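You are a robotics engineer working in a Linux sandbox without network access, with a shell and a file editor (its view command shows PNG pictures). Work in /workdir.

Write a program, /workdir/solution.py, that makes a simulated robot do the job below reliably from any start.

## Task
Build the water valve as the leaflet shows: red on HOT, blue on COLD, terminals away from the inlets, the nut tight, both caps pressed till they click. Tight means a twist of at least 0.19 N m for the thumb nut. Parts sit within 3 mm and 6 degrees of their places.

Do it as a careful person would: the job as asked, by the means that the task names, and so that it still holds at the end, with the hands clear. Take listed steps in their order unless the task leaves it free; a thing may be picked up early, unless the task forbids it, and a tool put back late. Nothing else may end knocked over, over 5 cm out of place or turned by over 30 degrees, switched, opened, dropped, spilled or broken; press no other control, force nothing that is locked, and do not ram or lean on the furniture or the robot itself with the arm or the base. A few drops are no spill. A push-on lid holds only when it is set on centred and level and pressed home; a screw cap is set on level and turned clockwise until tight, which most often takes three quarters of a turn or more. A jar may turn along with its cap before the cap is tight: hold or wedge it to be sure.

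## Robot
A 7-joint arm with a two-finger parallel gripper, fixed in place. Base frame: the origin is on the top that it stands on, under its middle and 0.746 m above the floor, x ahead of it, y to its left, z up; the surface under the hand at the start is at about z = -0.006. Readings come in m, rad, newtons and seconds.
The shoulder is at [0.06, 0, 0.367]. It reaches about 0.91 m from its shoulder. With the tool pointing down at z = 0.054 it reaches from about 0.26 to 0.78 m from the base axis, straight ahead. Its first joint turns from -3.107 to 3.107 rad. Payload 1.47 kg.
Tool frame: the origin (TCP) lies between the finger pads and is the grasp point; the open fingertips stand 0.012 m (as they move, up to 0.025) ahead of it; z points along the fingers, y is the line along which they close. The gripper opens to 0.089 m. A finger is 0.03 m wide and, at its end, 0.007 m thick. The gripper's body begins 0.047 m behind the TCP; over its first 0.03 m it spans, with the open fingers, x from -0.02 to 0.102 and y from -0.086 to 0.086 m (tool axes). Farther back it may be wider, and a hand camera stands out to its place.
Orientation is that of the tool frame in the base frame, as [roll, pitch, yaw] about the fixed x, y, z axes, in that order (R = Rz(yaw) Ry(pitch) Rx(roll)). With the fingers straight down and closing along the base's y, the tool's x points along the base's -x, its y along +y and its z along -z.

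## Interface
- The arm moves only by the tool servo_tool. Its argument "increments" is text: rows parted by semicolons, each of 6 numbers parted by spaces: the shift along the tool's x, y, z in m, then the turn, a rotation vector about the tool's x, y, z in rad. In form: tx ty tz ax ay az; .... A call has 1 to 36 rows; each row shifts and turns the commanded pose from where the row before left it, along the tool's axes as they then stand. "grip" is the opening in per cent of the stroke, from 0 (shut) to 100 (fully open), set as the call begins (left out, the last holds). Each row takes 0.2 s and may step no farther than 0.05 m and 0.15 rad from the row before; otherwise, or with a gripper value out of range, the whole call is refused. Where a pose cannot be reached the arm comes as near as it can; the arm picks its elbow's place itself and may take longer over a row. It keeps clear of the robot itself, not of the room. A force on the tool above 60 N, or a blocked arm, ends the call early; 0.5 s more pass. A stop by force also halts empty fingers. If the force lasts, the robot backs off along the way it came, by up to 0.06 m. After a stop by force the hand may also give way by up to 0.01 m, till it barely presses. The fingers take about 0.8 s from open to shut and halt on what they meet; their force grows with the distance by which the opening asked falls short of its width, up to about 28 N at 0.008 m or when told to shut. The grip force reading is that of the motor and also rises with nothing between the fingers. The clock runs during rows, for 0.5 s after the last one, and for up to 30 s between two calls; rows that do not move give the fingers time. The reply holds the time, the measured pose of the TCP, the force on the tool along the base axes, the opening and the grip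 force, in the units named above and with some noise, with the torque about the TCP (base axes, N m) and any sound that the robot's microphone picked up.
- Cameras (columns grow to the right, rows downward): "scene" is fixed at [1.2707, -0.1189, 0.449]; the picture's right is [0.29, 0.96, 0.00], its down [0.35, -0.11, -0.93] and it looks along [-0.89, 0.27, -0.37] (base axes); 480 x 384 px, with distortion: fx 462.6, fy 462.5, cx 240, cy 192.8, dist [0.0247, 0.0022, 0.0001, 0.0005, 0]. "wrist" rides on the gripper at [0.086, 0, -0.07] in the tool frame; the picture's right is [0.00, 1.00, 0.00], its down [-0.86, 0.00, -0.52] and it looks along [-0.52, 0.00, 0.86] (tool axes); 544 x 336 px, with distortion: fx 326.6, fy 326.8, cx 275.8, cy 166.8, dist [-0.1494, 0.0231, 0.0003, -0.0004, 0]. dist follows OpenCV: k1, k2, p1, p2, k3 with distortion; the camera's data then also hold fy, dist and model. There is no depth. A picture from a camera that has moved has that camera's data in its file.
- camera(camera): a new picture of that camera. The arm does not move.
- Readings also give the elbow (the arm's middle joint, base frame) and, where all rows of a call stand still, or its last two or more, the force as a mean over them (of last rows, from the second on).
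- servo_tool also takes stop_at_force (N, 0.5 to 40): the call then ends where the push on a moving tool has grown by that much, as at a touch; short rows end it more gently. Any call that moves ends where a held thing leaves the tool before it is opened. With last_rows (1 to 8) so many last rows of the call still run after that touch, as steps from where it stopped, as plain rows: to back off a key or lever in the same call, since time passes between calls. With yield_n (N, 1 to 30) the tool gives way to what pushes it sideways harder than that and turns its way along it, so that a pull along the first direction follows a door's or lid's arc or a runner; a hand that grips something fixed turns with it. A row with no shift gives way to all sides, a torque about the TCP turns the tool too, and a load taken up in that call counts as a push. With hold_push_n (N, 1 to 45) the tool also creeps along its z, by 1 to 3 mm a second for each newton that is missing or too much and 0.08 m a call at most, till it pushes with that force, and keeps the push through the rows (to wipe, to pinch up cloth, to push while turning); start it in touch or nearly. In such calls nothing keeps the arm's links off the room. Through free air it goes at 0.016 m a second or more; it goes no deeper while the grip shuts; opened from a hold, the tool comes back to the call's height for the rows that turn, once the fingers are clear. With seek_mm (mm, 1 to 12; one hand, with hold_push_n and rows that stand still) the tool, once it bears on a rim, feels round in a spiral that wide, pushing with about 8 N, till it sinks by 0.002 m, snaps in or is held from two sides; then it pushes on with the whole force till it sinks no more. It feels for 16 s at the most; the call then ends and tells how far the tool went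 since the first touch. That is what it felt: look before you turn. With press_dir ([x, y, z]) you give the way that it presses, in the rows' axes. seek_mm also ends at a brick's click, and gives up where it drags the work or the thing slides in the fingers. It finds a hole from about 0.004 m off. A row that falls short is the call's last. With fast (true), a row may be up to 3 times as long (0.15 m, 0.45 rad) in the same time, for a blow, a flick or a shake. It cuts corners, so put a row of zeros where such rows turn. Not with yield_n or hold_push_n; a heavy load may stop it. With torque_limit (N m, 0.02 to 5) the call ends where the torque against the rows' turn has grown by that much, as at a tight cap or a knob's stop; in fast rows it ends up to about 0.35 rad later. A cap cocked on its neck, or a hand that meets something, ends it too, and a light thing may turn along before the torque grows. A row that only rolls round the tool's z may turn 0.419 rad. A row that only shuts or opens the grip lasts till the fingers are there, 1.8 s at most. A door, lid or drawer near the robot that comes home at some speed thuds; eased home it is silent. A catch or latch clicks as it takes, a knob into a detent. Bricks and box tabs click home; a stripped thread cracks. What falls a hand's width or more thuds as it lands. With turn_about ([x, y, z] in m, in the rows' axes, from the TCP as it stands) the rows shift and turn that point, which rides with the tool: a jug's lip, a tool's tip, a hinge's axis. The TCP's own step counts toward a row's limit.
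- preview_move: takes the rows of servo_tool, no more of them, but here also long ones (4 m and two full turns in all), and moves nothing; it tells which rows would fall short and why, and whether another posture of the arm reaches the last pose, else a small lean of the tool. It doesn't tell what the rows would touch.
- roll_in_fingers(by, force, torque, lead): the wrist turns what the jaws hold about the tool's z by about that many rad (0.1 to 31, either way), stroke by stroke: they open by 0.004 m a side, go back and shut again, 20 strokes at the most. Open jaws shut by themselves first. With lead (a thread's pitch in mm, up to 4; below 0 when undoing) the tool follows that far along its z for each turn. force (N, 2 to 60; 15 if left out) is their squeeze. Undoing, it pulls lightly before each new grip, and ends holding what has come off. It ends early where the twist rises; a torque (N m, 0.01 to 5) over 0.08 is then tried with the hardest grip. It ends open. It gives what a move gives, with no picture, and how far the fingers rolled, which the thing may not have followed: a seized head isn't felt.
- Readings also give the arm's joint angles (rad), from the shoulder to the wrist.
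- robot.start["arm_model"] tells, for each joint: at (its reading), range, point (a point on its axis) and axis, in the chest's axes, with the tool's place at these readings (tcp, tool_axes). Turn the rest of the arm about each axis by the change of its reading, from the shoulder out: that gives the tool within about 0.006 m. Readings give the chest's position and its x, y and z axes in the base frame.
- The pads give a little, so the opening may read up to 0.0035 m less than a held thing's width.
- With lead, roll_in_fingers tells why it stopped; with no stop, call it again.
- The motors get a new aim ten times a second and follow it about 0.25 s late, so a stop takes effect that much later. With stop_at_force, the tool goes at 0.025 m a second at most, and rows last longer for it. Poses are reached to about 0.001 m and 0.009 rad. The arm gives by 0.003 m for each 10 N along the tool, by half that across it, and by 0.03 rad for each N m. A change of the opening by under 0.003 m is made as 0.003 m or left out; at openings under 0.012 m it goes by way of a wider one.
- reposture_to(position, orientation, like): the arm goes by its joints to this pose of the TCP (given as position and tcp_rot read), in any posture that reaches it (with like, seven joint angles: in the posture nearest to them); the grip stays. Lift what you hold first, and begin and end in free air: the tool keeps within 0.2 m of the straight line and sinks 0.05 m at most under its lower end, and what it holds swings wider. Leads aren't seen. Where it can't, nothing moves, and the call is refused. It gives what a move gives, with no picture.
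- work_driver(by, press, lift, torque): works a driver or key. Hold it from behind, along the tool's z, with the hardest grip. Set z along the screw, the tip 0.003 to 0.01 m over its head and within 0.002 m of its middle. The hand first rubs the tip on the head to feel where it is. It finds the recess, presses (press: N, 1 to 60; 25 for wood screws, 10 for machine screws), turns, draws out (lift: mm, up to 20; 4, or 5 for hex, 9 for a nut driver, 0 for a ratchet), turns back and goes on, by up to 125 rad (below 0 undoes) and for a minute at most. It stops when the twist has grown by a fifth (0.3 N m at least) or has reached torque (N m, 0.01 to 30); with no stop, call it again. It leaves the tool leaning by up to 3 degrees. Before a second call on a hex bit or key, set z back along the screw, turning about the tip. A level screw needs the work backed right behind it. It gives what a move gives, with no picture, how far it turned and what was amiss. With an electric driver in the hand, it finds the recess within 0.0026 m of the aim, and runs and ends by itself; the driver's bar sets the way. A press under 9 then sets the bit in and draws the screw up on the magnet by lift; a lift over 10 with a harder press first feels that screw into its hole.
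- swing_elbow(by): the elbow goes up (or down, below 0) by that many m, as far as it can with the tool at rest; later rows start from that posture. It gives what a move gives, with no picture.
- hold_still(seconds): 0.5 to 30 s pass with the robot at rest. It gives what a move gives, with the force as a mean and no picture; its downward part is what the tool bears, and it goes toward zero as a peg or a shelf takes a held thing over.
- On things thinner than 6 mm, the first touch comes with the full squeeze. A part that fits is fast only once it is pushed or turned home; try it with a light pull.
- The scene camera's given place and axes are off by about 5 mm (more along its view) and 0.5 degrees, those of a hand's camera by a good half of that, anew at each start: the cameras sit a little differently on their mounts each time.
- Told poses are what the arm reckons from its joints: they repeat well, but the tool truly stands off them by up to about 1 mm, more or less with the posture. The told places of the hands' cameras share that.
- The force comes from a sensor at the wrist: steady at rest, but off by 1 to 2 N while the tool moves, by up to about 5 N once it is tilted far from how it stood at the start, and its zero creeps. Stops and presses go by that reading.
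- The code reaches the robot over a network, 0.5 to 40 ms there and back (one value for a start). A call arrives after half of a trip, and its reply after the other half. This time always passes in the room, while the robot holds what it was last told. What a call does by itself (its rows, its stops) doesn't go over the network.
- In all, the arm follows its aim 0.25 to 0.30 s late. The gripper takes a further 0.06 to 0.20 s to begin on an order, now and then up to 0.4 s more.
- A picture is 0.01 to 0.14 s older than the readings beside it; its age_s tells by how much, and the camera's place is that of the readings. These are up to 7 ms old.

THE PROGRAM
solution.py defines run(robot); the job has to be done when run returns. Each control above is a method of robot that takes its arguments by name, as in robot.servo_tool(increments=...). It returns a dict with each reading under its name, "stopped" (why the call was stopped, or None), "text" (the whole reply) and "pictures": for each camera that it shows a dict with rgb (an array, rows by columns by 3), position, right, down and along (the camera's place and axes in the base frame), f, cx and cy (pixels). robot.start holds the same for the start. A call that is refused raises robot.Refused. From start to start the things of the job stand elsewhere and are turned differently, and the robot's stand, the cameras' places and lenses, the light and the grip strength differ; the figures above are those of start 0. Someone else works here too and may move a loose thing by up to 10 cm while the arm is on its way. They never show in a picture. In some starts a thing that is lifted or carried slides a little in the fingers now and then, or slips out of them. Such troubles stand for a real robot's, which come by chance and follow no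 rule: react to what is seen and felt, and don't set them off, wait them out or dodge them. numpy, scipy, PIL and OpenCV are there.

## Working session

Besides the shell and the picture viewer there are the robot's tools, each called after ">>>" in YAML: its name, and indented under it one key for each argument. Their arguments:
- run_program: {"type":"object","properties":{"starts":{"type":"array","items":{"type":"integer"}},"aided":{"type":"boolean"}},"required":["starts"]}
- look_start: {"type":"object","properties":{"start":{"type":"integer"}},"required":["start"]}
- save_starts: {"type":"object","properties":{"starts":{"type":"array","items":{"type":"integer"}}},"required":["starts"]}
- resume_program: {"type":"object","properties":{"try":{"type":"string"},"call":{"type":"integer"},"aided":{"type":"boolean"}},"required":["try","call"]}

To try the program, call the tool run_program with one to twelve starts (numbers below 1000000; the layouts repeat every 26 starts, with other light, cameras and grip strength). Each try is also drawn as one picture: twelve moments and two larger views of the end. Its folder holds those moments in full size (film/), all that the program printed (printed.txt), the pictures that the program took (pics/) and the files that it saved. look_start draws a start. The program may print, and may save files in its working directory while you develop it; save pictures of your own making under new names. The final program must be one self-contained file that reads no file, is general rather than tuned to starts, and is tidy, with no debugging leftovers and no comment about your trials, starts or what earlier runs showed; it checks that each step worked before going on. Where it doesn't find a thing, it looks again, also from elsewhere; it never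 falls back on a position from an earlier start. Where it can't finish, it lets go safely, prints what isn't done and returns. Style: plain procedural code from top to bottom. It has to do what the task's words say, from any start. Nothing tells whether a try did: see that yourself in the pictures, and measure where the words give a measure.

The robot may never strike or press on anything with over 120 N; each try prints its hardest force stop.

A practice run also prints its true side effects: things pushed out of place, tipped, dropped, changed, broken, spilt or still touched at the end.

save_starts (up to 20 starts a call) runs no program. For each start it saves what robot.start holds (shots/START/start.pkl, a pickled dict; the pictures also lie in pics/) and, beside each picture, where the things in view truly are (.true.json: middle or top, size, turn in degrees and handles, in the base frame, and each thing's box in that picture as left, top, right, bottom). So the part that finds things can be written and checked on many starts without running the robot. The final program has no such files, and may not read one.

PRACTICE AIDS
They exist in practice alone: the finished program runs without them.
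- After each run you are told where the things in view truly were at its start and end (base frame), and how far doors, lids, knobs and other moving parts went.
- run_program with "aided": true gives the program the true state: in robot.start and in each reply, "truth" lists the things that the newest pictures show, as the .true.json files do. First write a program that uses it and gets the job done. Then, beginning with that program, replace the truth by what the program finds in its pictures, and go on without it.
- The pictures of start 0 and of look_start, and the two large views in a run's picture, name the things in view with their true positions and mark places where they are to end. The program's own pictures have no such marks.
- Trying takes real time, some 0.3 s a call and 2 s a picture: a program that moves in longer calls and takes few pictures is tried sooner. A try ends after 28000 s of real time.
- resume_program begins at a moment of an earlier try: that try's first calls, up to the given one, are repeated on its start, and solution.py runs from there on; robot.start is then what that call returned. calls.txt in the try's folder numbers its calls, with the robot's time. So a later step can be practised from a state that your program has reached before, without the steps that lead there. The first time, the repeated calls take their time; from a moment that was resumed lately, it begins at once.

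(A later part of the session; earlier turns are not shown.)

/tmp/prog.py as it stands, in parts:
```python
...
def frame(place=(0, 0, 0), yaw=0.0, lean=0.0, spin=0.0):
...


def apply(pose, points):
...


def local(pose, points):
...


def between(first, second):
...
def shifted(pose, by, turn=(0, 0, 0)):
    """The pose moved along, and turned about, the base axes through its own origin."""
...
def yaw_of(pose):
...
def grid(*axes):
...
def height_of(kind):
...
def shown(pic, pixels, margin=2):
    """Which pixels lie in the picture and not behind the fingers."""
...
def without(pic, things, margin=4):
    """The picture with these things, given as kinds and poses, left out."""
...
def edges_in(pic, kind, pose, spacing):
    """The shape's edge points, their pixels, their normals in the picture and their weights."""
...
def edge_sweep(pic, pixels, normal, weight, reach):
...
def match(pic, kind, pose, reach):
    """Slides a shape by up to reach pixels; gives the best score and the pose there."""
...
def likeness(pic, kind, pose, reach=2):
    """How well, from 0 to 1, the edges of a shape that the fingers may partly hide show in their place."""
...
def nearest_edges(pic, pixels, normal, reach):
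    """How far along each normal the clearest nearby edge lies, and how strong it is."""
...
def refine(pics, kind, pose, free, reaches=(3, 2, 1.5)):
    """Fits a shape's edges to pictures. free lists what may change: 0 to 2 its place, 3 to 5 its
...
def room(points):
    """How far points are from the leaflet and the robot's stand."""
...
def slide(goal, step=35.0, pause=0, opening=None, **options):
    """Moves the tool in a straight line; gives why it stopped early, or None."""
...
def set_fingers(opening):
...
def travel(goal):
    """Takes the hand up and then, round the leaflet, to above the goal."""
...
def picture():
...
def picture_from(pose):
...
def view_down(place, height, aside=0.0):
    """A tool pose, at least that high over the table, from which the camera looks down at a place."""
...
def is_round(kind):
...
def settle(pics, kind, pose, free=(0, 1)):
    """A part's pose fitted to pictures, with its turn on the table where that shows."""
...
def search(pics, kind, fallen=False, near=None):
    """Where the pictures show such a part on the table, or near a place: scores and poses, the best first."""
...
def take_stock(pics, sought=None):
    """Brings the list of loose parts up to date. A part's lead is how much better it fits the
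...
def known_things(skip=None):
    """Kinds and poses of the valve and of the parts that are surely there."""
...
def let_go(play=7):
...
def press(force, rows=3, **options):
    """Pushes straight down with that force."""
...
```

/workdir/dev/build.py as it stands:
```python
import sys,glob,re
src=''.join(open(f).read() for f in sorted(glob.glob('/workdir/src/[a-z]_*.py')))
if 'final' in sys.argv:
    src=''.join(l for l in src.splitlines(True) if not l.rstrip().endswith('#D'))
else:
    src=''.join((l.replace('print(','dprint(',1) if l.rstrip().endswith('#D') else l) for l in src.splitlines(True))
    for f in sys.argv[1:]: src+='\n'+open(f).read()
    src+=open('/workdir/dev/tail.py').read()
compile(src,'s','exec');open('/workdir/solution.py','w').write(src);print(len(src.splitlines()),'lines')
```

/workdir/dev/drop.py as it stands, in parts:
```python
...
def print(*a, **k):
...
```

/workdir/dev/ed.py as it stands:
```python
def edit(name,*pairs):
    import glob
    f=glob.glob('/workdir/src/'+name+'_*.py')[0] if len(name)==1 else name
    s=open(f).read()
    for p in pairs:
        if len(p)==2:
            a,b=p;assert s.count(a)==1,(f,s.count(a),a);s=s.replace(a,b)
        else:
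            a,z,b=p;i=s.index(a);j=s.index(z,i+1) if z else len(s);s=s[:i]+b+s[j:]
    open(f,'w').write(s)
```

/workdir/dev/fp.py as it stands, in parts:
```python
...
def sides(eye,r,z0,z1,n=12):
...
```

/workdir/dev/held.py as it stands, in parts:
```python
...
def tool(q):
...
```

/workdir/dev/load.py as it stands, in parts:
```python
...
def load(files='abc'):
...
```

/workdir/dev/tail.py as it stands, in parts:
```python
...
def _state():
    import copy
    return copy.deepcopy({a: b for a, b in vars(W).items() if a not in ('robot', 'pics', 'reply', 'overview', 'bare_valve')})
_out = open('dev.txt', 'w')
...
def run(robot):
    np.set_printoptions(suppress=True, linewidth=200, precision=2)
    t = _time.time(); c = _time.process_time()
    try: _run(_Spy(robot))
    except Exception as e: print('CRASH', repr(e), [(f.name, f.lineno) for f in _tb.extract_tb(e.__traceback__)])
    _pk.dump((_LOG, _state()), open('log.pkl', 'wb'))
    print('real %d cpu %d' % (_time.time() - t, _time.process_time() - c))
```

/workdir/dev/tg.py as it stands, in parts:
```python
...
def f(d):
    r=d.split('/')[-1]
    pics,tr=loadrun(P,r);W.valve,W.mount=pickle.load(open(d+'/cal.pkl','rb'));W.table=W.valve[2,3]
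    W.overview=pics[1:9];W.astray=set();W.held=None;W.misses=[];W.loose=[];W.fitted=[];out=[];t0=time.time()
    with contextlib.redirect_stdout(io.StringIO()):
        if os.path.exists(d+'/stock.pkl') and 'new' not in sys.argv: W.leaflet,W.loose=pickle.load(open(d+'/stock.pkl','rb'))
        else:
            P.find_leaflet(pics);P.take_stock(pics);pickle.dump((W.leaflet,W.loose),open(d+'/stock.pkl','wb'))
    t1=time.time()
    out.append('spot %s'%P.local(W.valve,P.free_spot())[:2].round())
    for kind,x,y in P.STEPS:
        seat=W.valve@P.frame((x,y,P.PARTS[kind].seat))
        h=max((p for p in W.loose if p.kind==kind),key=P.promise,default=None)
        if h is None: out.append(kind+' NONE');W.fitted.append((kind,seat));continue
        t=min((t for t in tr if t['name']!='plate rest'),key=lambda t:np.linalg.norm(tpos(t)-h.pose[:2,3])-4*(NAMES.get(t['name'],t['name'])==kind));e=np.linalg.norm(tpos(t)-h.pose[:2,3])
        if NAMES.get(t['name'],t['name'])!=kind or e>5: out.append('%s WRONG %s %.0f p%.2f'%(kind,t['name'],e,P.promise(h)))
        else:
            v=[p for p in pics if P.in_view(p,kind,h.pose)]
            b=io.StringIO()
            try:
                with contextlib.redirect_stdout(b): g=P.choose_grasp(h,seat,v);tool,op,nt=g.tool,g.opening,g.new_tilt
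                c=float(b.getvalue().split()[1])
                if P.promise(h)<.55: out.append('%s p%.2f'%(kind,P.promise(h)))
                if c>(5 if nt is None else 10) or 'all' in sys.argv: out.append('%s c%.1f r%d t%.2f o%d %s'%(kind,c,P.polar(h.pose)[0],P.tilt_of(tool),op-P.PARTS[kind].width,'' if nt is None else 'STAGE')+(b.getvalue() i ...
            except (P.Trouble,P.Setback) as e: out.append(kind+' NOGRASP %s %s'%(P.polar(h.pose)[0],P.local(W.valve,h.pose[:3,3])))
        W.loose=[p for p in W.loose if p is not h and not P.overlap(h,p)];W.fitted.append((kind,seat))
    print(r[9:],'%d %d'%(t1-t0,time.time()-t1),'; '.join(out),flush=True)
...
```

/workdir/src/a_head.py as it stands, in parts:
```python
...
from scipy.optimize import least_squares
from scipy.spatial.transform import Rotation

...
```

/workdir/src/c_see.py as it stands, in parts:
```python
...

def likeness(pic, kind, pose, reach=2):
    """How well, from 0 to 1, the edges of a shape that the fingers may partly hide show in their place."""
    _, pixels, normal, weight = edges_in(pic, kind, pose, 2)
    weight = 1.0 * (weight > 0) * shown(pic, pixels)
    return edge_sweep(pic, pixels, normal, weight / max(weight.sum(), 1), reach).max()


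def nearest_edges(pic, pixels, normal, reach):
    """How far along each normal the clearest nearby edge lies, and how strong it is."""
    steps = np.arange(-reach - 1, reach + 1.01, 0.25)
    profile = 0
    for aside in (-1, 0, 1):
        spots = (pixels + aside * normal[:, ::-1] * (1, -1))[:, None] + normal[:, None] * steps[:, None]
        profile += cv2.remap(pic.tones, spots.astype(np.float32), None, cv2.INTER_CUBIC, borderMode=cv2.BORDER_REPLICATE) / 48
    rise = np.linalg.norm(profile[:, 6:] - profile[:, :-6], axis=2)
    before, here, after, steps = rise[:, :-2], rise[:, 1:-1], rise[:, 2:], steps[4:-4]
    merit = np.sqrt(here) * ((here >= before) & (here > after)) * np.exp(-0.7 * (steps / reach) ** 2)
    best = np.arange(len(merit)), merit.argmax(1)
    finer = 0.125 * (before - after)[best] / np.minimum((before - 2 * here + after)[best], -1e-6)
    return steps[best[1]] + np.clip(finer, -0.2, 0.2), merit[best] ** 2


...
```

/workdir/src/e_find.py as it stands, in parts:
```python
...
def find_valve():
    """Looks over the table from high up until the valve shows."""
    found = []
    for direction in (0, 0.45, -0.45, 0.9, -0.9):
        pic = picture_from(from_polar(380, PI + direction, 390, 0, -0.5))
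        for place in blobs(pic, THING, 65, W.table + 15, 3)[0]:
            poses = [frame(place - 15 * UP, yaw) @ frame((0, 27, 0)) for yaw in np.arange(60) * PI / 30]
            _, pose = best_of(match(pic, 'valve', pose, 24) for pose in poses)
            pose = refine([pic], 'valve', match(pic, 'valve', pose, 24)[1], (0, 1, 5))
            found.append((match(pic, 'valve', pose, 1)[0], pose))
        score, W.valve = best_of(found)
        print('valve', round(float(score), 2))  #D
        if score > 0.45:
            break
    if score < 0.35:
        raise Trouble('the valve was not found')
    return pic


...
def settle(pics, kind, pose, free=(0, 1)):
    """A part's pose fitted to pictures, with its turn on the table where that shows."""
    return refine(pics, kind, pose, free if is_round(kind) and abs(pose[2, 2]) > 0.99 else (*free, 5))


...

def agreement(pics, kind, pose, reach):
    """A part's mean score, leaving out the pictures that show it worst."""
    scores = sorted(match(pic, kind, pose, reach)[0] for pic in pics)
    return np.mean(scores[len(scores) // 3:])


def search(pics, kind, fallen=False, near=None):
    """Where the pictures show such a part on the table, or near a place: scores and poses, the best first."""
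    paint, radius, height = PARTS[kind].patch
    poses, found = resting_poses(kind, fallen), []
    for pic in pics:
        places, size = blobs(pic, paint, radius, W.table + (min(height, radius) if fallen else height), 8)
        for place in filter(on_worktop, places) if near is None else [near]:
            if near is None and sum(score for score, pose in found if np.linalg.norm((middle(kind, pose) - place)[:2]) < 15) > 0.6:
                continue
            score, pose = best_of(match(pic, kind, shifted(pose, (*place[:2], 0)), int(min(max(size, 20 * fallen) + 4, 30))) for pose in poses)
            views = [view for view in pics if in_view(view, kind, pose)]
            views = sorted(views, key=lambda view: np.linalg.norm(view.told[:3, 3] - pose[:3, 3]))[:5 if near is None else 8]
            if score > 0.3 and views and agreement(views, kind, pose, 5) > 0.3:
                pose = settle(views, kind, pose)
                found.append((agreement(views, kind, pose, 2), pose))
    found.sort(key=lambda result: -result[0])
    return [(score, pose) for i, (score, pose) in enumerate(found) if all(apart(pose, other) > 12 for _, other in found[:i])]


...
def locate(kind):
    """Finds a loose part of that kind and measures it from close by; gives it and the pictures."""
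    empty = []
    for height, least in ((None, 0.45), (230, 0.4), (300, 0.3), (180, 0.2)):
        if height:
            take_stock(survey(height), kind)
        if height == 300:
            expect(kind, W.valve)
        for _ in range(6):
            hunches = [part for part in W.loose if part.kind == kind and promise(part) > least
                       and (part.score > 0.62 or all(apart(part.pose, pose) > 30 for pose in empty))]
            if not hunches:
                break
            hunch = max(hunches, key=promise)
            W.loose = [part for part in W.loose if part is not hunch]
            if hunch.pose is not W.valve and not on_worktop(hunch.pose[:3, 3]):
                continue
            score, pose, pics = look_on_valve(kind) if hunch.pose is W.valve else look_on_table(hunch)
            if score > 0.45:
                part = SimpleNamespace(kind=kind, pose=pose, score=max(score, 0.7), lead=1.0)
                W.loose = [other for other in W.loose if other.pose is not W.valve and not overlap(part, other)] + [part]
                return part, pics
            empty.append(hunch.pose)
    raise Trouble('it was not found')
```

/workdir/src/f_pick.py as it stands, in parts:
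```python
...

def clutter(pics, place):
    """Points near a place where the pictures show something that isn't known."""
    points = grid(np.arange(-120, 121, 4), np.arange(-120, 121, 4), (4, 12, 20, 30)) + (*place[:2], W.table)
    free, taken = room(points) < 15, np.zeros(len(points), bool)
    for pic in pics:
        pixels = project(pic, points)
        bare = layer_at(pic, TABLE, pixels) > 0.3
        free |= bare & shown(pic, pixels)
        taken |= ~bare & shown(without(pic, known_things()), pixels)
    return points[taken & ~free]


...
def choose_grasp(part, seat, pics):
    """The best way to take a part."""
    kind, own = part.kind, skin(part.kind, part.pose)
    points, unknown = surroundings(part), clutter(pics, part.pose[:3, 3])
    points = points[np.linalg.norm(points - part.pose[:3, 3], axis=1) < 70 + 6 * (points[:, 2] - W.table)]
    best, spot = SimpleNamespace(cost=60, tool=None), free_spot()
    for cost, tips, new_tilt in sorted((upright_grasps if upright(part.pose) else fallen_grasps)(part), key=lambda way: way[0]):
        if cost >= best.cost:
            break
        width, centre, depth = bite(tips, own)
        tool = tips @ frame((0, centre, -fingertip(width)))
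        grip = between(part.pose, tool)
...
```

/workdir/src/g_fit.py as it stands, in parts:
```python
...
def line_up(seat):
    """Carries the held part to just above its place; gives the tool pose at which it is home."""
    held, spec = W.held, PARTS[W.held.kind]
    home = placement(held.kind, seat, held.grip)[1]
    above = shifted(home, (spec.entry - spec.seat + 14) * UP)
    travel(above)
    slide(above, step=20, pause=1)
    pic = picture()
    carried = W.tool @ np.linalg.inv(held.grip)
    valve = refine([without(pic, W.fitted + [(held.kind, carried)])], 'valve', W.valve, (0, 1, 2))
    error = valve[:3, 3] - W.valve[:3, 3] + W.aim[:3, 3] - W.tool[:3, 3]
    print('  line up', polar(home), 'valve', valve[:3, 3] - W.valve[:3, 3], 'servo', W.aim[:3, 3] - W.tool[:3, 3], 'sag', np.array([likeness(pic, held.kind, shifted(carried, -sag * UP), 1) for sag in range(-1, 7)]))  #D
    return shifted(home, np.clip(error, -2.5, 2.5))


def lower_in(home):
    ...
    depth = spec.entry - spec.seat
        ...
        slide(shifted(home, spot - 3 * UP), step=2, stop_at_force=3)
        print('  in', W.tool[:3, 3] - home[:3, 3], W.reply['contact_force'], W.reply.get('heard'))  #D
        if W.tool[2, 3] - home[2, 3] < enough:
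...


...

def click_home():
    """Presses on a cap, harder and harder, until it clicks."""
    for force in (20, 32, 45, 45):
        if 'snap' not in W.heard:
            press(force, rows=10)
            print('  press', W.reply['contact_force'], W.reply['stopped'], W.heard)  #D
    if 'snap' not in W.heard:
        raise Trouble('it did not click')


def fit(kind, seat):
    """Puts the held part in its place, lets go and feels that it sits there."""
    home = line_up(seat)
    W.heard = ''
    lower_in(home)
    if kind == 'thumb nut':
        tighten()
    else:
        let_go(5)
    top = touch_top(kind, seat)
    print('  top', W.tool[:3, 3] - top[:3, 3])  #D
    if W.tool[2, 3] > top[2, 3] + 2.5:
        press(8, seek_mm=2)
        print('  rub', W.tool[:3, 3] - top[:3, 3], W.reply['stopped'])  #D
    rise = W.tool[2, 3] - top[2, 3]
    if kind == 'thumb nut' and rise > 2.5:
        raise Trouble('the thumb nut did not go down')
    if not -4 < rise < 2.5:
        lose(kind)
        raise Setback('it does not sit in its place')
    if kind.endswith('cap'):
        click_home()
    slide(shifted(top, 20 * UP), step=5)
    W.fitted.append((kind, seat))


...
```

```bash
cd /workdir/dev; python3 - <<'E'
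from ed import edit
edit('c',("def likeness(","def nearest_edges(",'''def likeness(pic, kind, pose, reach=2):
    """How well, from 0 to 1, a shape's edges show in their place; 1 where too much is hidden to tell."""
    _, pixels, normal, weight = edges_in(pic, kind, pose, 2)
    weight = 1.0 * (weight > 0) * shown(pic, pixels)
    return edge_sweep(pic, pixels, normal, weight / weight.sum(), reach).max() if weight.mean() > 0.3 else 1


'''))
edit('e',("""    return refine(pics, kind, pose, free if is_round(kind) and abs(pose[2, 2]) > 0.99 else (*free, 5))
""","""    if kind.endswith('solenoid'):
        spun = [pose @ frame(yaw=yaw) for yaw in np.arange(-7, 8) * 0.07]
        pose = max(spun, key=lambda pose: sum(match(pic, kind, pose, 4)[0] for pic in pics[:3]))
    return refine(pics, kind, pose, free if is_round(kind) and abs(pose[2, 2]) > 0.99 else (*free, 5))
"""),
("def agreement(","def search(",'''def on_fixtures(kind, pose):
    """The share of a part that would lie where something else has been since the start."""
    points = apply(pose, np.outer(np.linspace(0.1, 0.9, 5), UP * height_of(kind)))
    return np.mean((W.fixtures.query(points)[0] < 6) | (room(points) < 3))


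def agreement(pics, kind, pose, reach):
    """A part's mean score, leaving out the pictures that show it worst."""
    scores = sorted(match(pic, kind, pose, reach)[0] for pic in pics)
    return np.mean(scores[len(scores) // 3:]) - (0.13 * on_fixtures(kind, pose) if kind in W.astray else 0)


'''),
("((None, 0.45), (230, 0.4), (300, 0.3), (180, 0.2)):","((None, 0.45), (230, 0.4), (300, 0.3), (180, 0.2)):"),
("            if score > 0.45:\n                part =","            if score > (0.5 if least > 0.35 else 0.44):\n                part ="))
edit('f',('''def clutter(pics, place):
    """Points near a place where the pictures show something that isn't known."""
    points = grid(np.arange(-120, 121, 4), np.arange(-120, 121, 4), (4, 12, 20, 30)) + (*place[:2], W.table)''',
'''def clutter(pics, place, reach):
    """Points near a place where the pictures show something that isn't known."""
    points = grid(*[np.arange(-reach, reach, 4)] * 2, (4, 12, 20, 30)) + (*place[:2], W.table)'''),
("clutter(pics, part.pose[:3, 3])","clutter(pics, part.pose[:3, 3], 120)"),
("    pic = picture()\n    score = likeness(pic, part.kind, part.pose)","    pic = picture()\n    score = likeness(without(pic, known_things(part), 1), part.kind, part.pose)"))
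edit('z',("    take_stock(pics)\n","    take_stock(pics)\n    W.fixtures = KDTree(clutter(pics, W.valve[:3, 3], 500))\n    print('fixtures', W.fixtures.n)  #D\n"))
edit('a',("from scipy.spatial.transform","from scipy.spatial import KDTree\nfrom scipy.spatial.transform"))
edit('g',("""        print('  in',""","""        if W.tool[2, 3] - home[2, 3] > enough and kind != 'yoke plate':
            print('  first', W.tool[:3, 3] - home[:3, 3])  #D
            slide(shifted(home, -3 * UP), step=1, stop_at_force=6)
        print('  in',"""),
("def click_home():","def fit(",'''def click_home():
    """Presses on a cap, harder and harder, until it clicks; the hand gives way to the sides."""
    for force in (20, 32, 45, 45):
        if 'snap' not in W.heard:
            press(force, rows=10, yield_n=2)
            print('  press', W.reply['contact_force'], W.reply['stopped'], W.heard)  #D
    if 'snap' not in W.heard:
        slide(shifted(W.aim, -3 * UP), step=0.5, pause=3)
    if 'snap' not in W.heard:
        print('A cap took the full push, but no click was heard.')
    press(2, rows=10, yield_n=1)
    print('  eased', local(W.valve, W.tool[:3, 3]), W.reply['contact_force'])  #D


def square_up(kind, seat, home):
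    """Looks at the terminals of a seated solenoid and turns it until they point the right way."""
    for _ in range(4):
        pics = [picture_from(view_down(apply(seat, (0, 15, 0)), 145, aside)) for aside in (-30, 30)]
        pose = max((seat @ frame(yaw=yaw) for yaw in np.arange(-15, 16) * 0.1), key=lambda pose: agreement(pics, kind, pose, 4))
        askew = yaw_of(between(seat, settle(pics, kind, pose)))
        print('  askew', round(np.degrees(askew), 1), round(float(agreement(pics, kind, pose, 4)), 2))  #D
        if abs(askew) < 0.035:
            return
        travel(home)
        slide(shifted(home, 50 * UP), opening=PARTS[kind].width + 5, pause=3)
        slide(shifted(home, 4 * UP), step=4, stop_at_force=3)
        if W.tool[2, 3] < home[2, 3] + 9:
            set_fingers(0)
            slide(seat @ frame(yaw=-askew) @ between(seat, W.aim), pause=1)
            let_go(5)
        slide(shifted(W.aim, 50 * UP), step=10)


'''),
("    W.fitted.append((kind, seat))\n","    if kind.endswith('solenoid'):\n        square_up(kind, seat, home)\n    W.fitted.append((kind, seat))\n"))
edit('tail.py',("'bare_valve')","'bare_valve', 'fixtures')"),("    print('real %d cpu %d' % (_time.time() - t, _time.process_time() - c))","    import resource; print('real %d cpu %d mem %d' % (_time.time() - t, _time.process_time() - c, resource.getrusage(0).ru_maxrss / 1024))"))
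E
python3 build.py
```

```text
1487 lines
```

>>> run_program:
  starts: [45,46,47,48,49,50,51,54]
  aided: true

```text
start 45: the program ran to its end; ended at 1108 s after 677 calls; force stops 0; side effects: none; picture: runs/026_start45/film.png
truly, at the start (base frame, m): valve diaphragm middle [0.253, 0.272, 0.007], turned -113.0 degrees; valve plunger middle [0.508, 0.345, 0.014], turned -172.0 degrees; guide tube middle [0.158, 0.221, 0.026], turned 5.0 degrees; red solenoid middle [0.736, 0.352, 0.011], turned -20.0 degrees; inlet screen middle [0.086, 0.409, 0.009], turned 159.0 degrees; valve diaphragm middle [0.439, 0.2, 0.007], turned 107.0 degrees; valve plunger middle [0.439, 0.404, 0.014], turned -136.0 degrees; guide tube middle [0.305, 0.164, 0.026], turned 100.0 degrees; blue solenoid middle [0.391, 0.091, 0.011], turned 132.0 degrees; inlet screen middle [0.135, 0.361, 0.009], turned 170.0 degrees; yoke plate middle [0.602, 0.329, 0.012], turned 25.0 degrees; red dust cap middle [0.367, 0.393, 0.011], turned -71.0 degrees; blue dust cap middle [0.685, 0.159, 0.011], turned 62.0 degrees; thumb nut middle [0.688, 0.261, 0.007], turned -122.0 degrees; leaflet middle [0.463, 0.588, 0.131], turned -9.0 degrees; plate rest middle [0.602, 0.329, 0.004], turned 25.0 degrees
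truly, at the end (base frame, m): 
blue solenoid: it slipped out of the fingers; trying again
The valve is built.
real 1044 cpu 81 mem 305

start 46: the program ran to its end; ended at 1090 s after 651 calls; force stops 0; side effects: none; picture: runs/026_start46/film.png
truly, at the start (base frame, m): valve diaphragm middle [0.275, 0.079, -0.001], turned 79.0 degrees; valve plunger middle [0.359, 0.017, 0.006], turned -120.0 degrees; guide tube middle [0.507, 0.237, 0.018], turned 92.0 degrees; red solenoid middle [0.538, 0.15, 0.003], turned 103.0 degrees; inlet screen middle [0.152, 0.112, 0.002], turned -31.0 degrees; valve diaphragm middle [0.342, 0.301, -0.001], turned -160.0 degrees; valve plunger middle [0.16, 0.293, 0.006], turned 83.0 degrees; guide tube middle [0.224, 0.16, 0.018], turned 20.0 degrees; blue solenoid middle [0.508, 0.012, 0.003], turned -137.0 degrees; inlet screen middle [0.35, 0.057, 0.002], turned -128.0 degrees; yoke plate middle [0.61, 0.249, 0.004], turned 7.0 degrees; red dust cap middle [0.738, 0.177, 0.003], turned 50.0 degrees; blue dust cap middle [0.408, 0.069, 0.003], turned -41.0 degrees; thumb nut middle [0.663, 0.017, -0.001], turned 86.0 degrees; leaflet middle [0.544, 0.418, 0.123], turned -7.0 degrees; plunger holder middle [0.232, 0.247, 0.006], turned -5.0 degrees
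truly, at the end (base frame, m): guide tube middle [0.383, 0.185, 0.057], turned 86.0 degrees; red solenoid middle [0.384, 0.192, 0.061], turned -4.0 degrees; guide tube middle [0.44, 0.18, 0.057], turned 20.0 degrees; blue solenoid middle [0.44, 0.187, 0.061], turned -3.0 degrees; yoke plate middle [0.412, 0.182, 0.076], turned -5.0 degrees; red dust cap middle [0.378, 0.133, 0.053], turned 125.0 degrees; blue dust cap middle [0.436, 0.127, 0.053], turned 132.0 degrees; thumb nut middle [0.412, 0.182, 0.086], turned 94.0 degrees; plate rest middle [0.61, 0.249, -0.004], turned 7.0 degrees; plunger holder middle [0.232, 0.247, 0.006], turned -5.0 degrees; leaflet middle [0.544, 0.418, 0.123], turned -7.0 degrees
The valve is built.
real 1076 cpu 70 mem 291

start 47: the program ran to its end; ended at 1150 s after 664 calls; force stops 0; side effects: none; picture: runs/026_start47/film.png
truly, at the start (base frame, m): valve diaphragm middle [0.305, 0.372, 0.004], turned 30.0 degrees; valve plunger middle [0.616, 0.272, 0.011], turned -164.0 degrees; guide tube middle [0.527, 0.076, 0.023], turned 132.0 degrees; red solenoid middle [0.681, -0.06, 0.008], turned 150.0 degrees; inlet screen middle [0.399, 0.235, 0.006], turned 25.0 degrees; valve diaphragm middle [0.325, 0.085, 0.004], turned 179.0 degrees; valve plunger middle [0.504, 0.129, 0.011], turned -177.0 degrees; guide tube middle [0.405, 0.084, 0.023], turned -110.0 degrees; blue solenoid middle [0.512, 0.323, 0.008], turned -62.0 degrees; inlet screen middle [0.358, 0.129, 0.006], turned 126.0 degrees; yoke plate middle [0.762, 0.17, 0.009], turned 20.0 degrees; red dust cap middle [0.818, 0.276, 0.008], turned 161.0 degrees; blue dust cap middle [0.867, 0.045, 0.008], turned -170.0 degrees; thumb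 nut middle [0.544, -0.033, 0.004], turned 109.0 degrees; plunger holder middle [0.339, 0.293, 0.011], turned -5.0 degrees
truly, at the end (base frame, m): guide tube middle [0.49, 0.231, 0.062], turned 136.0 degrees; red solenoid middle [0.491, 0.239, 0.066], turned -5.0 degrees; guide tube middle [0.548, 0.226, 0.062], turned -105.0 degrees; blue solenoid middle [0.549, 0.233, 0.066], turned -4.0 degrees; yoke plate middle [0.52, 0.228, 0.08], turned -6.0 degrees; red dust cap middle [0.485, 0.179, 0.058], turned -143.0 degrees; blue dust cap middle [0.543, 0.173, 0.058], turned -88.0 degrees; thumb nut middle [0.519, 0.228, 0.09], turned 75.0 degrees; plate rest middle [0.762, 0.17, 0.001], turned 21.0 degrees; plunger holder middle [0.339, 0.293, 0.011], turned -5.0 degrees; leaflet middle [0.613, 0.464, 0.128], turned -6.0 degrees
yoke plate: it slipped out of the fingers; trying again
The valve is built.
real 1061 cpu 61 mem 280

start 48: the program ran to its end; ended at 1118 s after 681 calls; force stops 0; side effects: none; picture: runs/026_start48/film.png
truly, at the start (base frame, m): valve diaphragm middle [0.363, 0.404, 0.002], turned 178.0 degrees; valve plunger middle [0.168, 0.318, 0.01], turned -129.0 degrees; guide tube middle [0.155, 0.442, 0.021], turned 38.0 degrees; red solenoid middle [0.656, 0.198, 0.007], turned 68.0 degrees; inlet screen middle [0.141, 0.374, 0.005], turned -84.0 degrees; valve diaphragm middle [0.481, 0.387, 0.002], turned 178.0 degrees; valve plunger middle [0.592, 0.264, 0.01], turned -150.0 degrees; guide tube middle [0.288, 0.245, 0.021], turned 90.0 degrees; blue solenoid middle [0.557, 0.072, 0.007], turned 5.0 degrees; inlet screen middle [0.422, 0.402, 0.005], turned -19.0 degrees; yoke plate middle [0.622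, 0.348, 0.007], turned -24.0 degrees; red dust cap middle [0.735, 0.421, 0.007], turned 133.0 degrees; blue dust cap middle [0.788, 0.145, 0.007], turned -173.0 degrees; thumb nut middle [0.514, 0.164, 0.002], turned -56.0 degrees
truly, at the end (base frame, m): guide tube middle [0.464, 0.304, 0.06], turned -4.0 degrees; red solenoid middle [0.406, 0.309, 0.065], turned 1.0 degrees; guide tube middle [0.406, 0.301, 0.06], turned 62.0 degrees; blue solenoid middle [0.465, 0.312, 0.065], turned -11.0 degrees; yoke plate middle [0.434, 0.302, 0.079], turned 3.0 degrees; red dust cap middle [0.408, 0.249, 0.057], turned -166.0 degrees; blue dust cap middle [0.466, 0.252, 0.057], turned -92.0 degrees; thumb nut middle [0.435, 0.302, 0.089], turned -108.0 degrees; plate rest middle [0.622, 0.348, 0.0], turned -24.0 degrees; plunger holder middle [0.247, 0.341, 0.001], turned 3.0 degrees; leaflet middle [0.422, 0.562, 0.127], turned 2.0 degrees
thumb nut: it is no longer where it was seen; trying again
The valve is built.
real 1068 cpu 59 mem 278

start 49: the program ran to its end; ended at 1114 s after 679 calls; force stops 0; side effects: none; picture: runs/026_start49/film.png
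truly, at the start (base frame, m): valve diaphragm middle [0.429, 0.17, 0.003], turned -132.0 degrees; valve plunger middle [0.603, 0.179, 0.011], turned 101.0 degrees; guide tube middle [0.29, 0.274, 0.022], turned 32.0 degrees; red solenoid middle [0.568, 0.395, 0.008], turned 96.0 degrees; inlet screen middle [0.23, 0.229, 0.006], turned 45.0 degrees; valve diaphragm middle [0.361, 0.249, 0.003], turned -100.0 degrees; valve plunger middle [0.237, 0.421, 0.011], turned -70.0 degrees; guide tube middle [0.425, 0.113, 0.022], turned 126.0 degrees; blue solenoid middle [0.647, 0.137, 0.008], turned -18.0 degrees; inlet screen middle [0.306, 0.194, 0.006], turned -174.0 degrees; yoke plate middle [0.741, 0.372, 0.008], turned 12.0 degrees; red dust cap middle [0.607, 0.022, 0.008], turned 130.0 degrees; blue dust cap middle [0.655, 0.248, 0.008], turned -78.0 degrees; thumb nut middle [0.487, 0.068, 0.003], turned -151.0 degrees; plunger holder middle [0.332, 0.329, 0.002], turned 1.0 degrees; leaflet middle [0.507, 0.559, 0.127], turned -9.0 degrees
truly, at the end (base frame, m): guide tube middle [0.546, 0.283, 0.061], turned -1.0 degrees; red solenoid middle [0.489, 0.29, 0.065], turned 2.0 degrees; guide tube middle [0.489, 0.282, 0.061], turned 126.0 degrees; blue solenoid middle [0.547, 0.291, 0.065], turned 1.0 degrees; yoke plate middle [0.518, 0.283, 0.08], turned 1.0 degrees; red dust cap middle [0.489, 0.23, 0.058], turned -138.0 degrees; blue dust cap middle [0.547, 0.231, 0.058], turned -8.0 degrees; thumb nut middle [0.517, 0.283, 0.09], turned -174.0 degrees; plunger holder middle [0.332, 0.329, 0.002], turned 1.0 degrees; plate rest middle [0.741, 0.372, 0.001], turned 12.0 degrees; leaflet middle [0.507, 0.559, 0.127], turned -9.0 degrees
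red solenoid: it is no longer where it was seen; trying again
red solenoid: it slipped out of the fingers; trying again
The valve is built.
real 1040 cpu 78 mem 292

start 50: the program ran to its end; ended at 716 s after 522 calls; force stops 0; side effects: none; picture: runs/026_start50/film.png
truly, at the start (base frame, m): 
truly, at the end (base frame, m): guide tube middle [0.495, 0.261, 0.062], turned -169.0 degrees; red solenoid middle [0.494, 0.269, 0.066], turned 7.0 degrees; inlet screen middle [0.518, 0.339, 0.007], turned 137.0 degrees; guide tube middle [0.553, 0.266, 0.062], turned -96.0 degrees; blue solenoid middle [0.802, 0.279, 0.008], turned 148.0 degrees; yoke plate middle [0.682, 0.357, 0.009], turned -10.0 degrees; red dust cap middle [0.572, 0.368, 0.008], turned 164.0 degrees; blue dust cap middle [0.684, 0.064, 0.008], turned 50.0 degrees; thumb nut middle [0.598, 0.136, 0.004], turned -25.0 degrees; plate rest middle [0.682, 0.357, 0.001], turned -10.0 degrees
red solenoid: it slipped out of the fingers; trying again
Stopped: it was not found. Not fitted: blue solenoid, yoke plate, thumb nut, inlet screen, inlet screen, red cap, blue cap
real 679 cpu 93 mem 310

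start 51: the program ran to its end; ended at 2354 s after 1557 calls; force stops 0; side effects: none; picture: runs/026_start51/film.png
truly, at the start (base frame, m): 
truly, at the end (base frame, m): 
red solenoid: it slipped out of the fingers; trying again
red solenoid: it slipped out of the fingers; trying again
red solenoid: the fingers did not get down to it; trying again
red solenoid: the fingers shut to 40 mm; trying again
yoke plate: it does not sit in its place; trying again
yoke plate: it is caught; trying again
yoke plate: it is caught; trying again
yoke plate: it is caught; trying again
yoke plate: it is caught; trying again
yoke plate: it slipped out of the fingers; trying again
blue cap: it moved in the fingers; trying again
blue cap: it slipped out of the fingers; trying again
The valve is built.
real 2145 cpu 215 mem 368

start 54: the program ran to its end; ended at 1021 s after 607 calls; force stops 0; side effects: none; picture: runs/026_start54/film.png
truly, at the start (base frame, m): valve diaphragm middle [0.567, 0.015, -0.001], turned -68.0 degrees; valve plunger middle [0.295, 0.14, 0.007], turned 141.0 degrees; guide tube middle [0.379, 0.068, 0.018], turned -50.0 degrees; red solenoid middle [0.703, 0.144, 0.004], turned -95.0 degrees; inlet screen middle [0.155, 0.258, 0.002], turned 91.0 degrees; valve diaphragm middle [0.388, 0.178, -0.001], turned -172.0 degrees; valve plunger middle [0.706, 0.202, 0.007], turned 130.0 degrees; guide tube middle [0.33, 0.199, 0.018], turned -13.0 degrees; blue solenoid middle [0.456, 0.087, 0.004], turned -39.0 degrees; inlet screen middle [0.507, 0.152, 0.002], turned 153.0 degrees; yoke plate middle [0.681, 0.343, 0.004], turned 25.0 degrees; red dust cap middle [0.801, 0.259, 0.004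], turned -77.0 degrees; blue dust cap middle [0.563, 0.146, 0.004], turned -65.0 degrees; thumb nut middle [0.645, 0.197, -0.001], turned -126.0 degrees; leaflet middle [0.391, 0.479, 0.123], turned -3.0 degrees; plunger holder middle [0.325, 0.288, -0.002], turned 3.0 degrees
truly, at the end (base frame, m): guide tube middle [0.484, 0.25, 0.057], turned -36.0 degrees; red solenoid middle [0.484, 0.258, 0.062], turned 4.0 degrees; guide tube middle [0.542, 0.253, 0.057], turned -26.0 degrees; blue solenoid middle [0.541, 0.261, 0.062], turned 5.0 degrees; yoke plate middle [0.513, 0.252, 0.076], turned 4.0 degrees; red dust cap middle [0.487, 0.198, 0.054], turned -1.0 degrees; blue dust cap middle [0.545, 0.201, 0.054], turned 111.0 degrees; thumb nut middle [0.512, 0.251, 0.086], turned -105.0 degrees; plate rest middle [0.681, 0.343, -0.003], turned 26.0 degrees; plunger holder middle [0.325, 0.288, -0.002], turned 3.0 degrees; leaflet middle [0.391, 0.479, 0.123], turned -3.0 degrees
The valve is built.
real 940 cpu 63 mem 269
```

```bash
cd /workdir/dev; cat > chk.py <<'E'
import pickle,sys,numpy as np,glob
T={'valve diaphragm':[(-29,0,44.5),(29,0,44.5)],'valve plunger':[(-29,0,55),(29,0,55)],'guide tube':[(-29,0,66.5),(29,0,66.5)],'red solenoid':[(-29,7.5,70.7)],'blue solenoid':[(29,7.5,70.7)],'yoke plate':[(0,0,85.2)],'thumb nut':[(0,0,95.2)],'inlet screen':[(-29,-52,61.3),(29,-52,61.3)],'red dust cap':[(-29,-52,62.8)],'blue dust cap':[(29,-52,62.8)]}
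for d in sorted(sum([glob.glob('/workdir/runs/'+a+'/log.pkl') for a in sys.argv[1:]],[])):
  L,st=pickle.load(open(d,'rb'));V=st['valve'];vy=np.degrees(np.arctan2(V[1,0],V[0,0]));last={};slips=[]
  for i,(n,name,k,q,stk,_) in enumerate(L):
    if 'left the tool' in (q.get('stopped') or ''): slips.append('%d:%s'%(n,'<'.join(s.split(':')[0] for s in stk[1:4])))
    for t in q.get('truth') or []:
      if t['name'] in T:
        p=(np.array(t['centre'])*1000-V[:3,3])@V[:3,:3]
        for j,g in enumerate(T[t['name']]):
          if np.linalg.norm((p-g)[:2])<12 and abs(p-g)[2]<8: last[t['name'],j]=(np.linalg.norm(p-g),(t['yaw']-vy+180)%360-180,t['tilt'])
  bad=[]
  for nm in T:
    for j in range(len(T[nm])):
      if (nm,j) not in last: bad.append(nm+' MISSING');continue
      e,y,t=last[nm,j]
      if e>2.2 or t>3 or ('sol' in nm and abs(y)>3): bad.append('%s e%.1f y%.0f t%d'%(nm,e,y,t))
  print(d[14:-8],bad[:5],'rolls',[k['torque'] for n,name,k,q,*_ in L if name=='roll_in_fingers'][2:],slips)
E
python3 chk.py '026*'; python3 sy.py '026*'; grep askew ../runs/026*/dev.txt | cut -c18- | sed 's/.dev.txt:/ /;s/  *askew//' | tr '\n' ';'; echo; grep -h -E "eased" ../runs/026*/dev.txt | head -5;  grep -h -c -E "first" ../runs/026*/dev.txt | tr '\n' ' '; grep -h -c -E "seek" ../runs/026*/dev.txt | tr '\n' ' '; echo; tail -12 ../runs/026_start50/dev.txt | cut -c1-150
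```

```text
026_start45 ['blue dust cap MISSING'] rolls [0.3] ['343:travel<line_up<fit']
026_start46 [] rolls [0.3] []
026_start47 [] rolls [0.3] ['390:slide<take<fetch']
026_start48 ['blue solenoid e2.4 y-14 t0'] rolls [0.3] []
026_start49 [] rolls [0.3] ['297:slide<take<fetch']
026_start50 ['blue solenoid MISSING', 'yoke plate MISSING', 'thumb nut MISSING', 'inlet screen MISSING', 'inlet screen MISSING'] rolls [] ['332:slide<take<fetch']
026_start51 ['valve plunger e2.6 y5 t0', 'guide tube e2.5 y-31 t0', 'red solenoid e3.2 y4 t0', 'blue solenoid e2.3 y3 t0', 'yoke plate e1.3 y2 t180'] rolls [0.3] ['299:slide<take<fetch', '346:slide<travel<line_up', '1122:slide<travel<line_up', '1363:slide<recover<do_step']
026_start54 [] rolls [0.3] []
026_start45 red trave367:-2 trave515:-1 trave644:-2
026_start45 blu trave483:0
026_start46 red line_268:7 press273:2
026_start46 blu line_312:-3 press317:-5 squar338:2 tight481:3
026_start47 red line_275:-2 squar299:0
026_start47 blu line_351:1
026_start48 red line_274:-2 touch281:-1 tight473:-2
026_start48 blu line_316:-14 press321:-13 touch323:-14
026_start49 red line_385:-4 squar409:0 tight542:1
026_start49 blu line_445:-2 squar469:0
026_start50 red trave411:1
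026_start51 red trave701:0 trave1255:4
026_start51 blu trave732:-2 trave750:0 trave1255:3
026_start54 red line_275:-1 squar299:1
026_start54 blu line_359:2
45 #319 -1.9 0.5;45 #462 -4.4 0.47;45 #480 -1.3 0.46;46 #287 0.4 0.47;46 #331 -7.4 0.43;46 #349 -0.5 0.43;47 #292 -2.1 0.47;47 #310 -1.5 0.48;47 #368 1.4 0.39;48 #291 -1.1 0.5;48 #335 -13.8 0.44;48 #350 -15.3 0.44;48 #365 -15.0 0.44;48 #380 -14.3 0.45;49 #402 -4.3 0.49;49 #420 0.2 0.47;49 #462 -2.2 0.47;49 #480 0.0 0.49;50 #390 -2.9 0.54;50 #408 0.2 0.57;51 #680 -6.4 0.51;51 #698 0.1 0.53;51 #740 -2.2 0.47;51 #758 -0.1 0.49;54 #292 -2.2 0.48;54 #310 0.1 0.49;54 #376 1.3 0.44;
#641   eased [-32.12 -53.91 100.4 ] [1.5, 1.0, 2.2]
#674   eased [ 26.94 -53.7  100.4 ] [0.8, 0.3, 2.9]
#614   eased [-31.66 -53.83 100.  ] [0.0, 0.6, 3.1]
#648   eased [ 24.53 -54.12 100.1 ] [0.8, 0.8, 3.2]
#595   eased [-31.49 -53.34 100.5 ] [0.1, -0.3, 1.5]
1 4 5 5 2 1 0 4 0 4 4 5 1 1 0 3 
#390   askew -2.9 0.54
#408   askew 0.2 0.57
#418 locate blue solenoid [806. 287.] 0.52 [805.   286.     1.     0.47   0.13]
#418     mouth [0.9  7.58]
#418     mouth [0.9  7.65]
#418   ends 1.19
#418   round 2 0.46 [  0.     0.     1.   805.39 286.29  -4.9 ]
#418   any 0.47 [  0.01   0.04  -1.   805.22 285.38  22.98]
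#418     mouth [0.9  7.58]
#418     mouth [0.9  7.63]
#418   ends 1.21
#496 on valve blue solenoid 0.0 False
```

```bash
cd /workdir/dev; grep -h -B8 -E "askew" ../runs/026_start{46,48,49}/dev.txt | grep -E "held" | cut -c1-140; python3 calls.py 026_start48 320 342 | grep -v cam | cut -c1-190; python3 zc.py 5 270 45 026/48:303-314:'blue sol' 026/48:330-335:'blue sol' 026/50:410-418:'blue sol' 026/51:760-800:yoke
```

```text
#264   held [-9.27  0.5  36.49] [-8.96  0.15 36.9 ] [-8.62 -0.11 36.9 ] [-0.02 -0.3 ] 32.0
#308   held [ 8.79  0.44 36.78] [ 9.16  0.01 37.84] [ 9.12  0.24 37.84] [-0.03 -0.02] 32.0
#270   held [ 8.62 -0.11 36.67] [ 8.77  0.4  37.45] [ 8.77 -0.07 37.45] [0.02 0.03] 32.0
#312   held [-9.23  0.37 37.3 ] [-8.97 -0.04 36.43] [-9.15  0.14 36.43] [0.02 0.23] 32.0
#381   held [ 9.01 -0.11 36.86] [ 8.96 -0.04 36.81] [ 9.11  0.03 36.81] [0.01 0.07] 31.9
#441   held [-9.06  0.26 37.1 ] [-8.79  0.17 37.97] [-8.72  0.16 37.97] [0.01 0.  ] 31.9
320 servo lower_in<fit<do_step {'stop_at_force': 6} [466.7 295.7  90.2] w32.0 F [-0. -0.  1.]  stopped in row 5: the force on the tool chang 
321 servo press<lower_in<fit<do_step {'hold_push_n': 8, 'press_dir': [-0.0029999955000020225, 0.0025926390183025278, 0.9999921390940625], 'seek_mm': 2.5} [466.5 297.   89.9] w32.0 F [-0. -7.
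322 servo set_fingers<let_go<fit<do_step {'grip': 41.6} [467.2 297.   90. ] w36.9 F [ 3. -1. -0.]   
323 servo touch_top<fit<do_step  [463.7 300.  123.3] w37.2 F [0. 0. 1.]   
324 servo touch_top<fit<do_step {'grip': 20.2} [460.8 307.1 119.1] w18.0 F [ 0. -0.  1.]   
325 servo touch_top<fit<do_step {'stop_at_force': 2.5} [461.4 307.4 103.7] w18.0 F [-0. -0.  1.]  stopped in row 14: the force on the tool chan 
326 servo fit<do_step  [460.9 306.5 123. ] w18.0 F [ 0. -0.  0.]   
327 servo travel<picture_from<square_up<fit<do_step  [460.6 306.6 169.2] w18.0 F [ 0. -0.  0.]   
328 repos travel<picture_from<square_up<fit<do_step  [425.4 327.4 169.6] w18.0 F [ 0. -0.  0.]   
329 servo picture_from<square_up<fit<do_step {'grip': 100.0} [424.8 327.8 139. ] w88.4 F [-0. -0.  0.]   
331 servo travel<picture_from<square_up<fit<do_step  [424.8 327.8 139.1] w88.4 F [-0. -0.  0.]   
332 servo travel<picture_from<square_up<fit<do_step  [425.  327.7 169.6] w88.4 F [ 0. -0.  0.]   
333 repos travel<picture_from<square_up<fit<do_step  [462.5 281.2 169.4] w88.4 F [0. 0. 0.]   
334 servo picture_from<square_up<fit<do_step {'grip': 100.0} [462.4 281.4 139.7] w88.4 F [0. 0. 0.]   
336 servo travel<square_up<fit<do_step  [462.3 281.3 139.7] w88.4 F [0. 0. 0.]   
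337 servo travel<square_up<fit<do_step  [461.2 280.5 168.8] w88.4 F [ 0. -1.  0.]   
338 repos travel<square_up<fit<do_step  [466.4 295.7 169.1] w88.4 F [-0. -0.  0.]   
339 servo square_up<fit<do_step {'grip': 41.6} [466.4 295.5 139.1] w37.2 F [0. 0. 1.]   
340 servo square_up<fit<do_step {'stop_at_force': 3} [467.  295.9 102.3] w37.2 F [-0. -0.  0.]  stopped in row 12: the force on the tool chan 
341 servo square_up<fit<do_step  [465.7 295.6 152.4] w37.2 F [0. 0. 1.]   
342 servo travel<picture_from<square_up<fit<do_step  [466.3 296.  169.4] w37.2 F [0. 0. 1.]   
```

View /tmp/m.png

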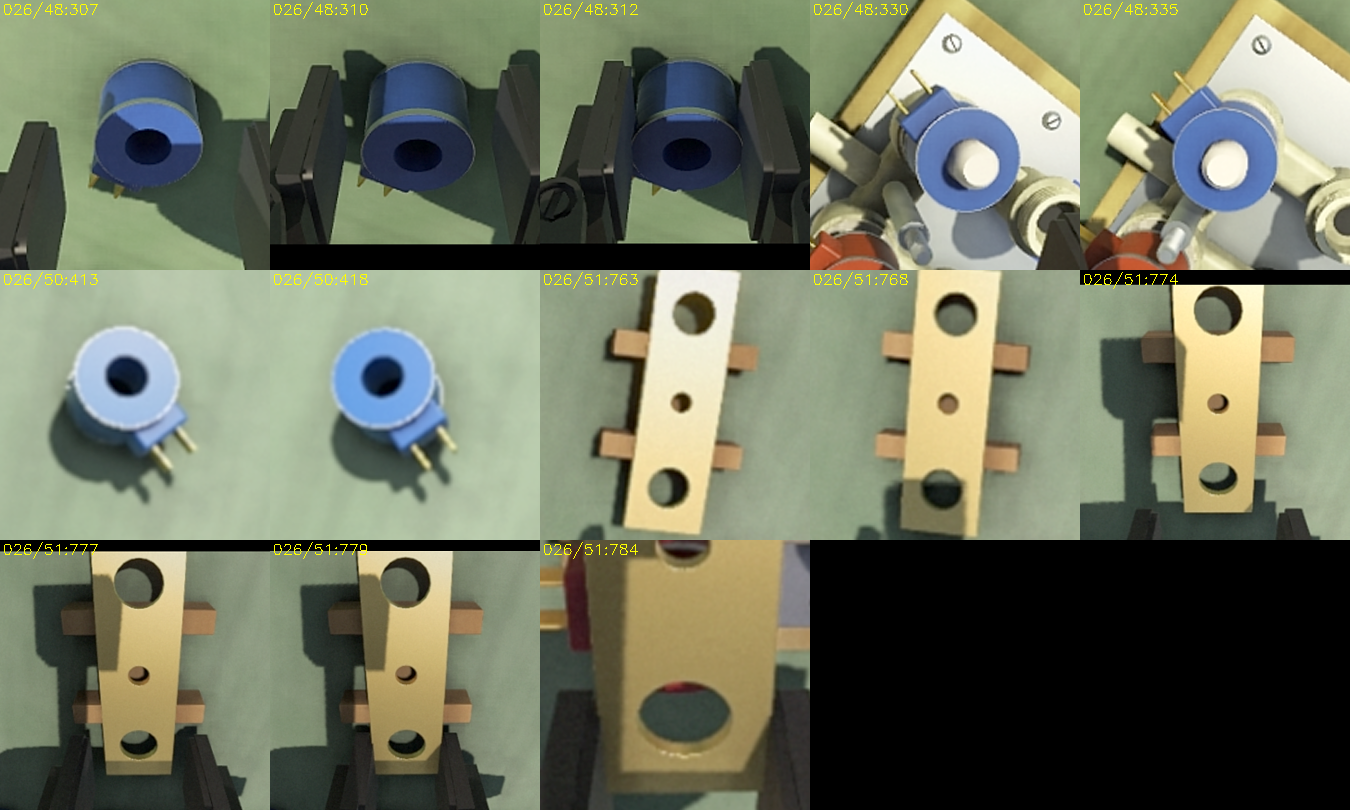

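```bash
cd /workdir/dev; grep -E "^#(7[6-9][0-9]|8[0-4][0-9]|12[4-9][0-9]) " ../runs/026_start51/dev.txt | grep -v -E "there|mouth|ends" | cut -c1-150 | head -24; python3 trk.py 026_start51 'yoke' 780 | head -9| cut -c1-100; python3 trk.py 026_start51 'guide' 200 | cut -c1-120 | head -30
```

```text
#768 locate yoke plate [634. 153.] 0.75 [630.   152.     1.     0.56   0.07]
#768 grasp 3.2 polar [551.99   3.41  25.79  -0.12   0.  ] grip [38.5  -0.   19.77] yaw 3.14 [26. 39.] None 224
#779   held [38.61 -0.27 19.8 ] [38.8  -0.48 19.39] [39.44 -0.35 19.39] [0.   0.01] 26.0
#784   line up [389.     3.5   96.27  -0.46   0.  ] valve [0.03 0.34 0.36] servo [0.12 0.54 0.37] sag [0.32 0.38 0.41 0.42 0.46 0.48 0.45 0.4 ]
#786   in [ 0.12  0.17 16.5 ] [-0.3, 0.4, -0.1] None
#789   in [ 0.42 -0.33 15.8 ] [-0.3, 0.3, 0.3] None
#792   in [ 0.12 -0.23 15.8 ] [-0.5, 0.1, 0.5] None
#795   in [-0.58  0.37 17.  ] [-0.2, 0.4, 0.2] None
#798   in [-0.38  0.27 16.6 ] [-0.3, 0.0, 0.9] None
#801   in [-0.38 -0.13 16.7 ] [-0.4, 0.2, 0.8] None
#804   in [ 0.32 -0.63 16.5 ] [-0.5, 0.3, 0.9] None
#807   in [ 1.02  0.17 16.3 ] [-0.5, 0.2, 1.0] None
#810   in [ 0.52  0.97 16.1 ] [-0.1, 0.3, 0.3] None
#813   in [ 0.32  0.67 15.9 ] [-0.2, 0.4, -0.1] None
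#816   in [-0.08  1.47 15.3 ] [-0.5, 0.3, 0.3] None
#819   in [-0.38  1.37 15.1 ] [-0.3, 0.2, 0.5] None
#822   in [-0.98  0.87 14.8 ] [-0.3, 0.2, 0.5] None
#825   in [-1.18  0.87 14.6 ] [-0.3, 0.3, 0.2] None
#828   in [-0.58 -0.63 14.5 ] [-0.4, 0.3, 0.1] None
#831   in [-0.78 -0.53 14.2 ] [-0.4, 0.3, 0.5] None
#834   in [ 0.52 -0.93 14.3 ] [-0.5, 0.1, 0.6] None
#837   in [ 0.32 -0.63 14.1 ] [-0.5, 0.3, 0.5] None
#840   in [ 1.12 -0.43 14.2 ] [-0.4, 0.2, 0.7] None
#845   top [ 0.62  0.33 16.16]
/workdir/runs/026_start51
  780 servo_ take<fetch<do_step ((167, 34, 72), 14, 0)
  781 servo_ travel<line_up<fit<do_step ((168, 33, 154), 14, 0)
  858 repost travel<picture_from<look_on_va ((-17, -100, 12), -107, 165)
  922 repost travel<picture_from<fetch<do_s ((-14, -107, 11), -92, 167)
  967 repost travel<picture_from<fetch<do_s ((-12, -109, 11), -88, 167)
  1012 repost travel<picture_from<fetch<do_s ((-15, -109, 11), -81, 167)
  1057 repost travel<picture_from<fetch<do_s ((-12, -110, 11), -78, 168)
  1092 repost travel<picture_from<pictures_r ((71, -251, 1), -10, 180)
/workdir/runs/026_start51
  235 repost travel<line_up<fit<do_step ((-30, 1, 66), -38, 0) ((28, 2, 144), 54, 1)
  245 servo_ travel<picture_from<look_on_ta ((-30, 1, 66), -38, 0) ((28, 0, 66), 54, 0)
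  701 repost travel<picture_from<look_on_ta ((-29, 1, 66), -36, 0) ((28, 0, 66), 54, 0)
  732 servo_ travel<picture_from<square_up< ((-29, 1, 66), -36, 0) ((28, 1, 66), 58, 0)
  1255 repost travel<picture_from<fetch<do_s ((-31, 0, 66), -31, 0) ((28, 1, 66), 62, 0)
```

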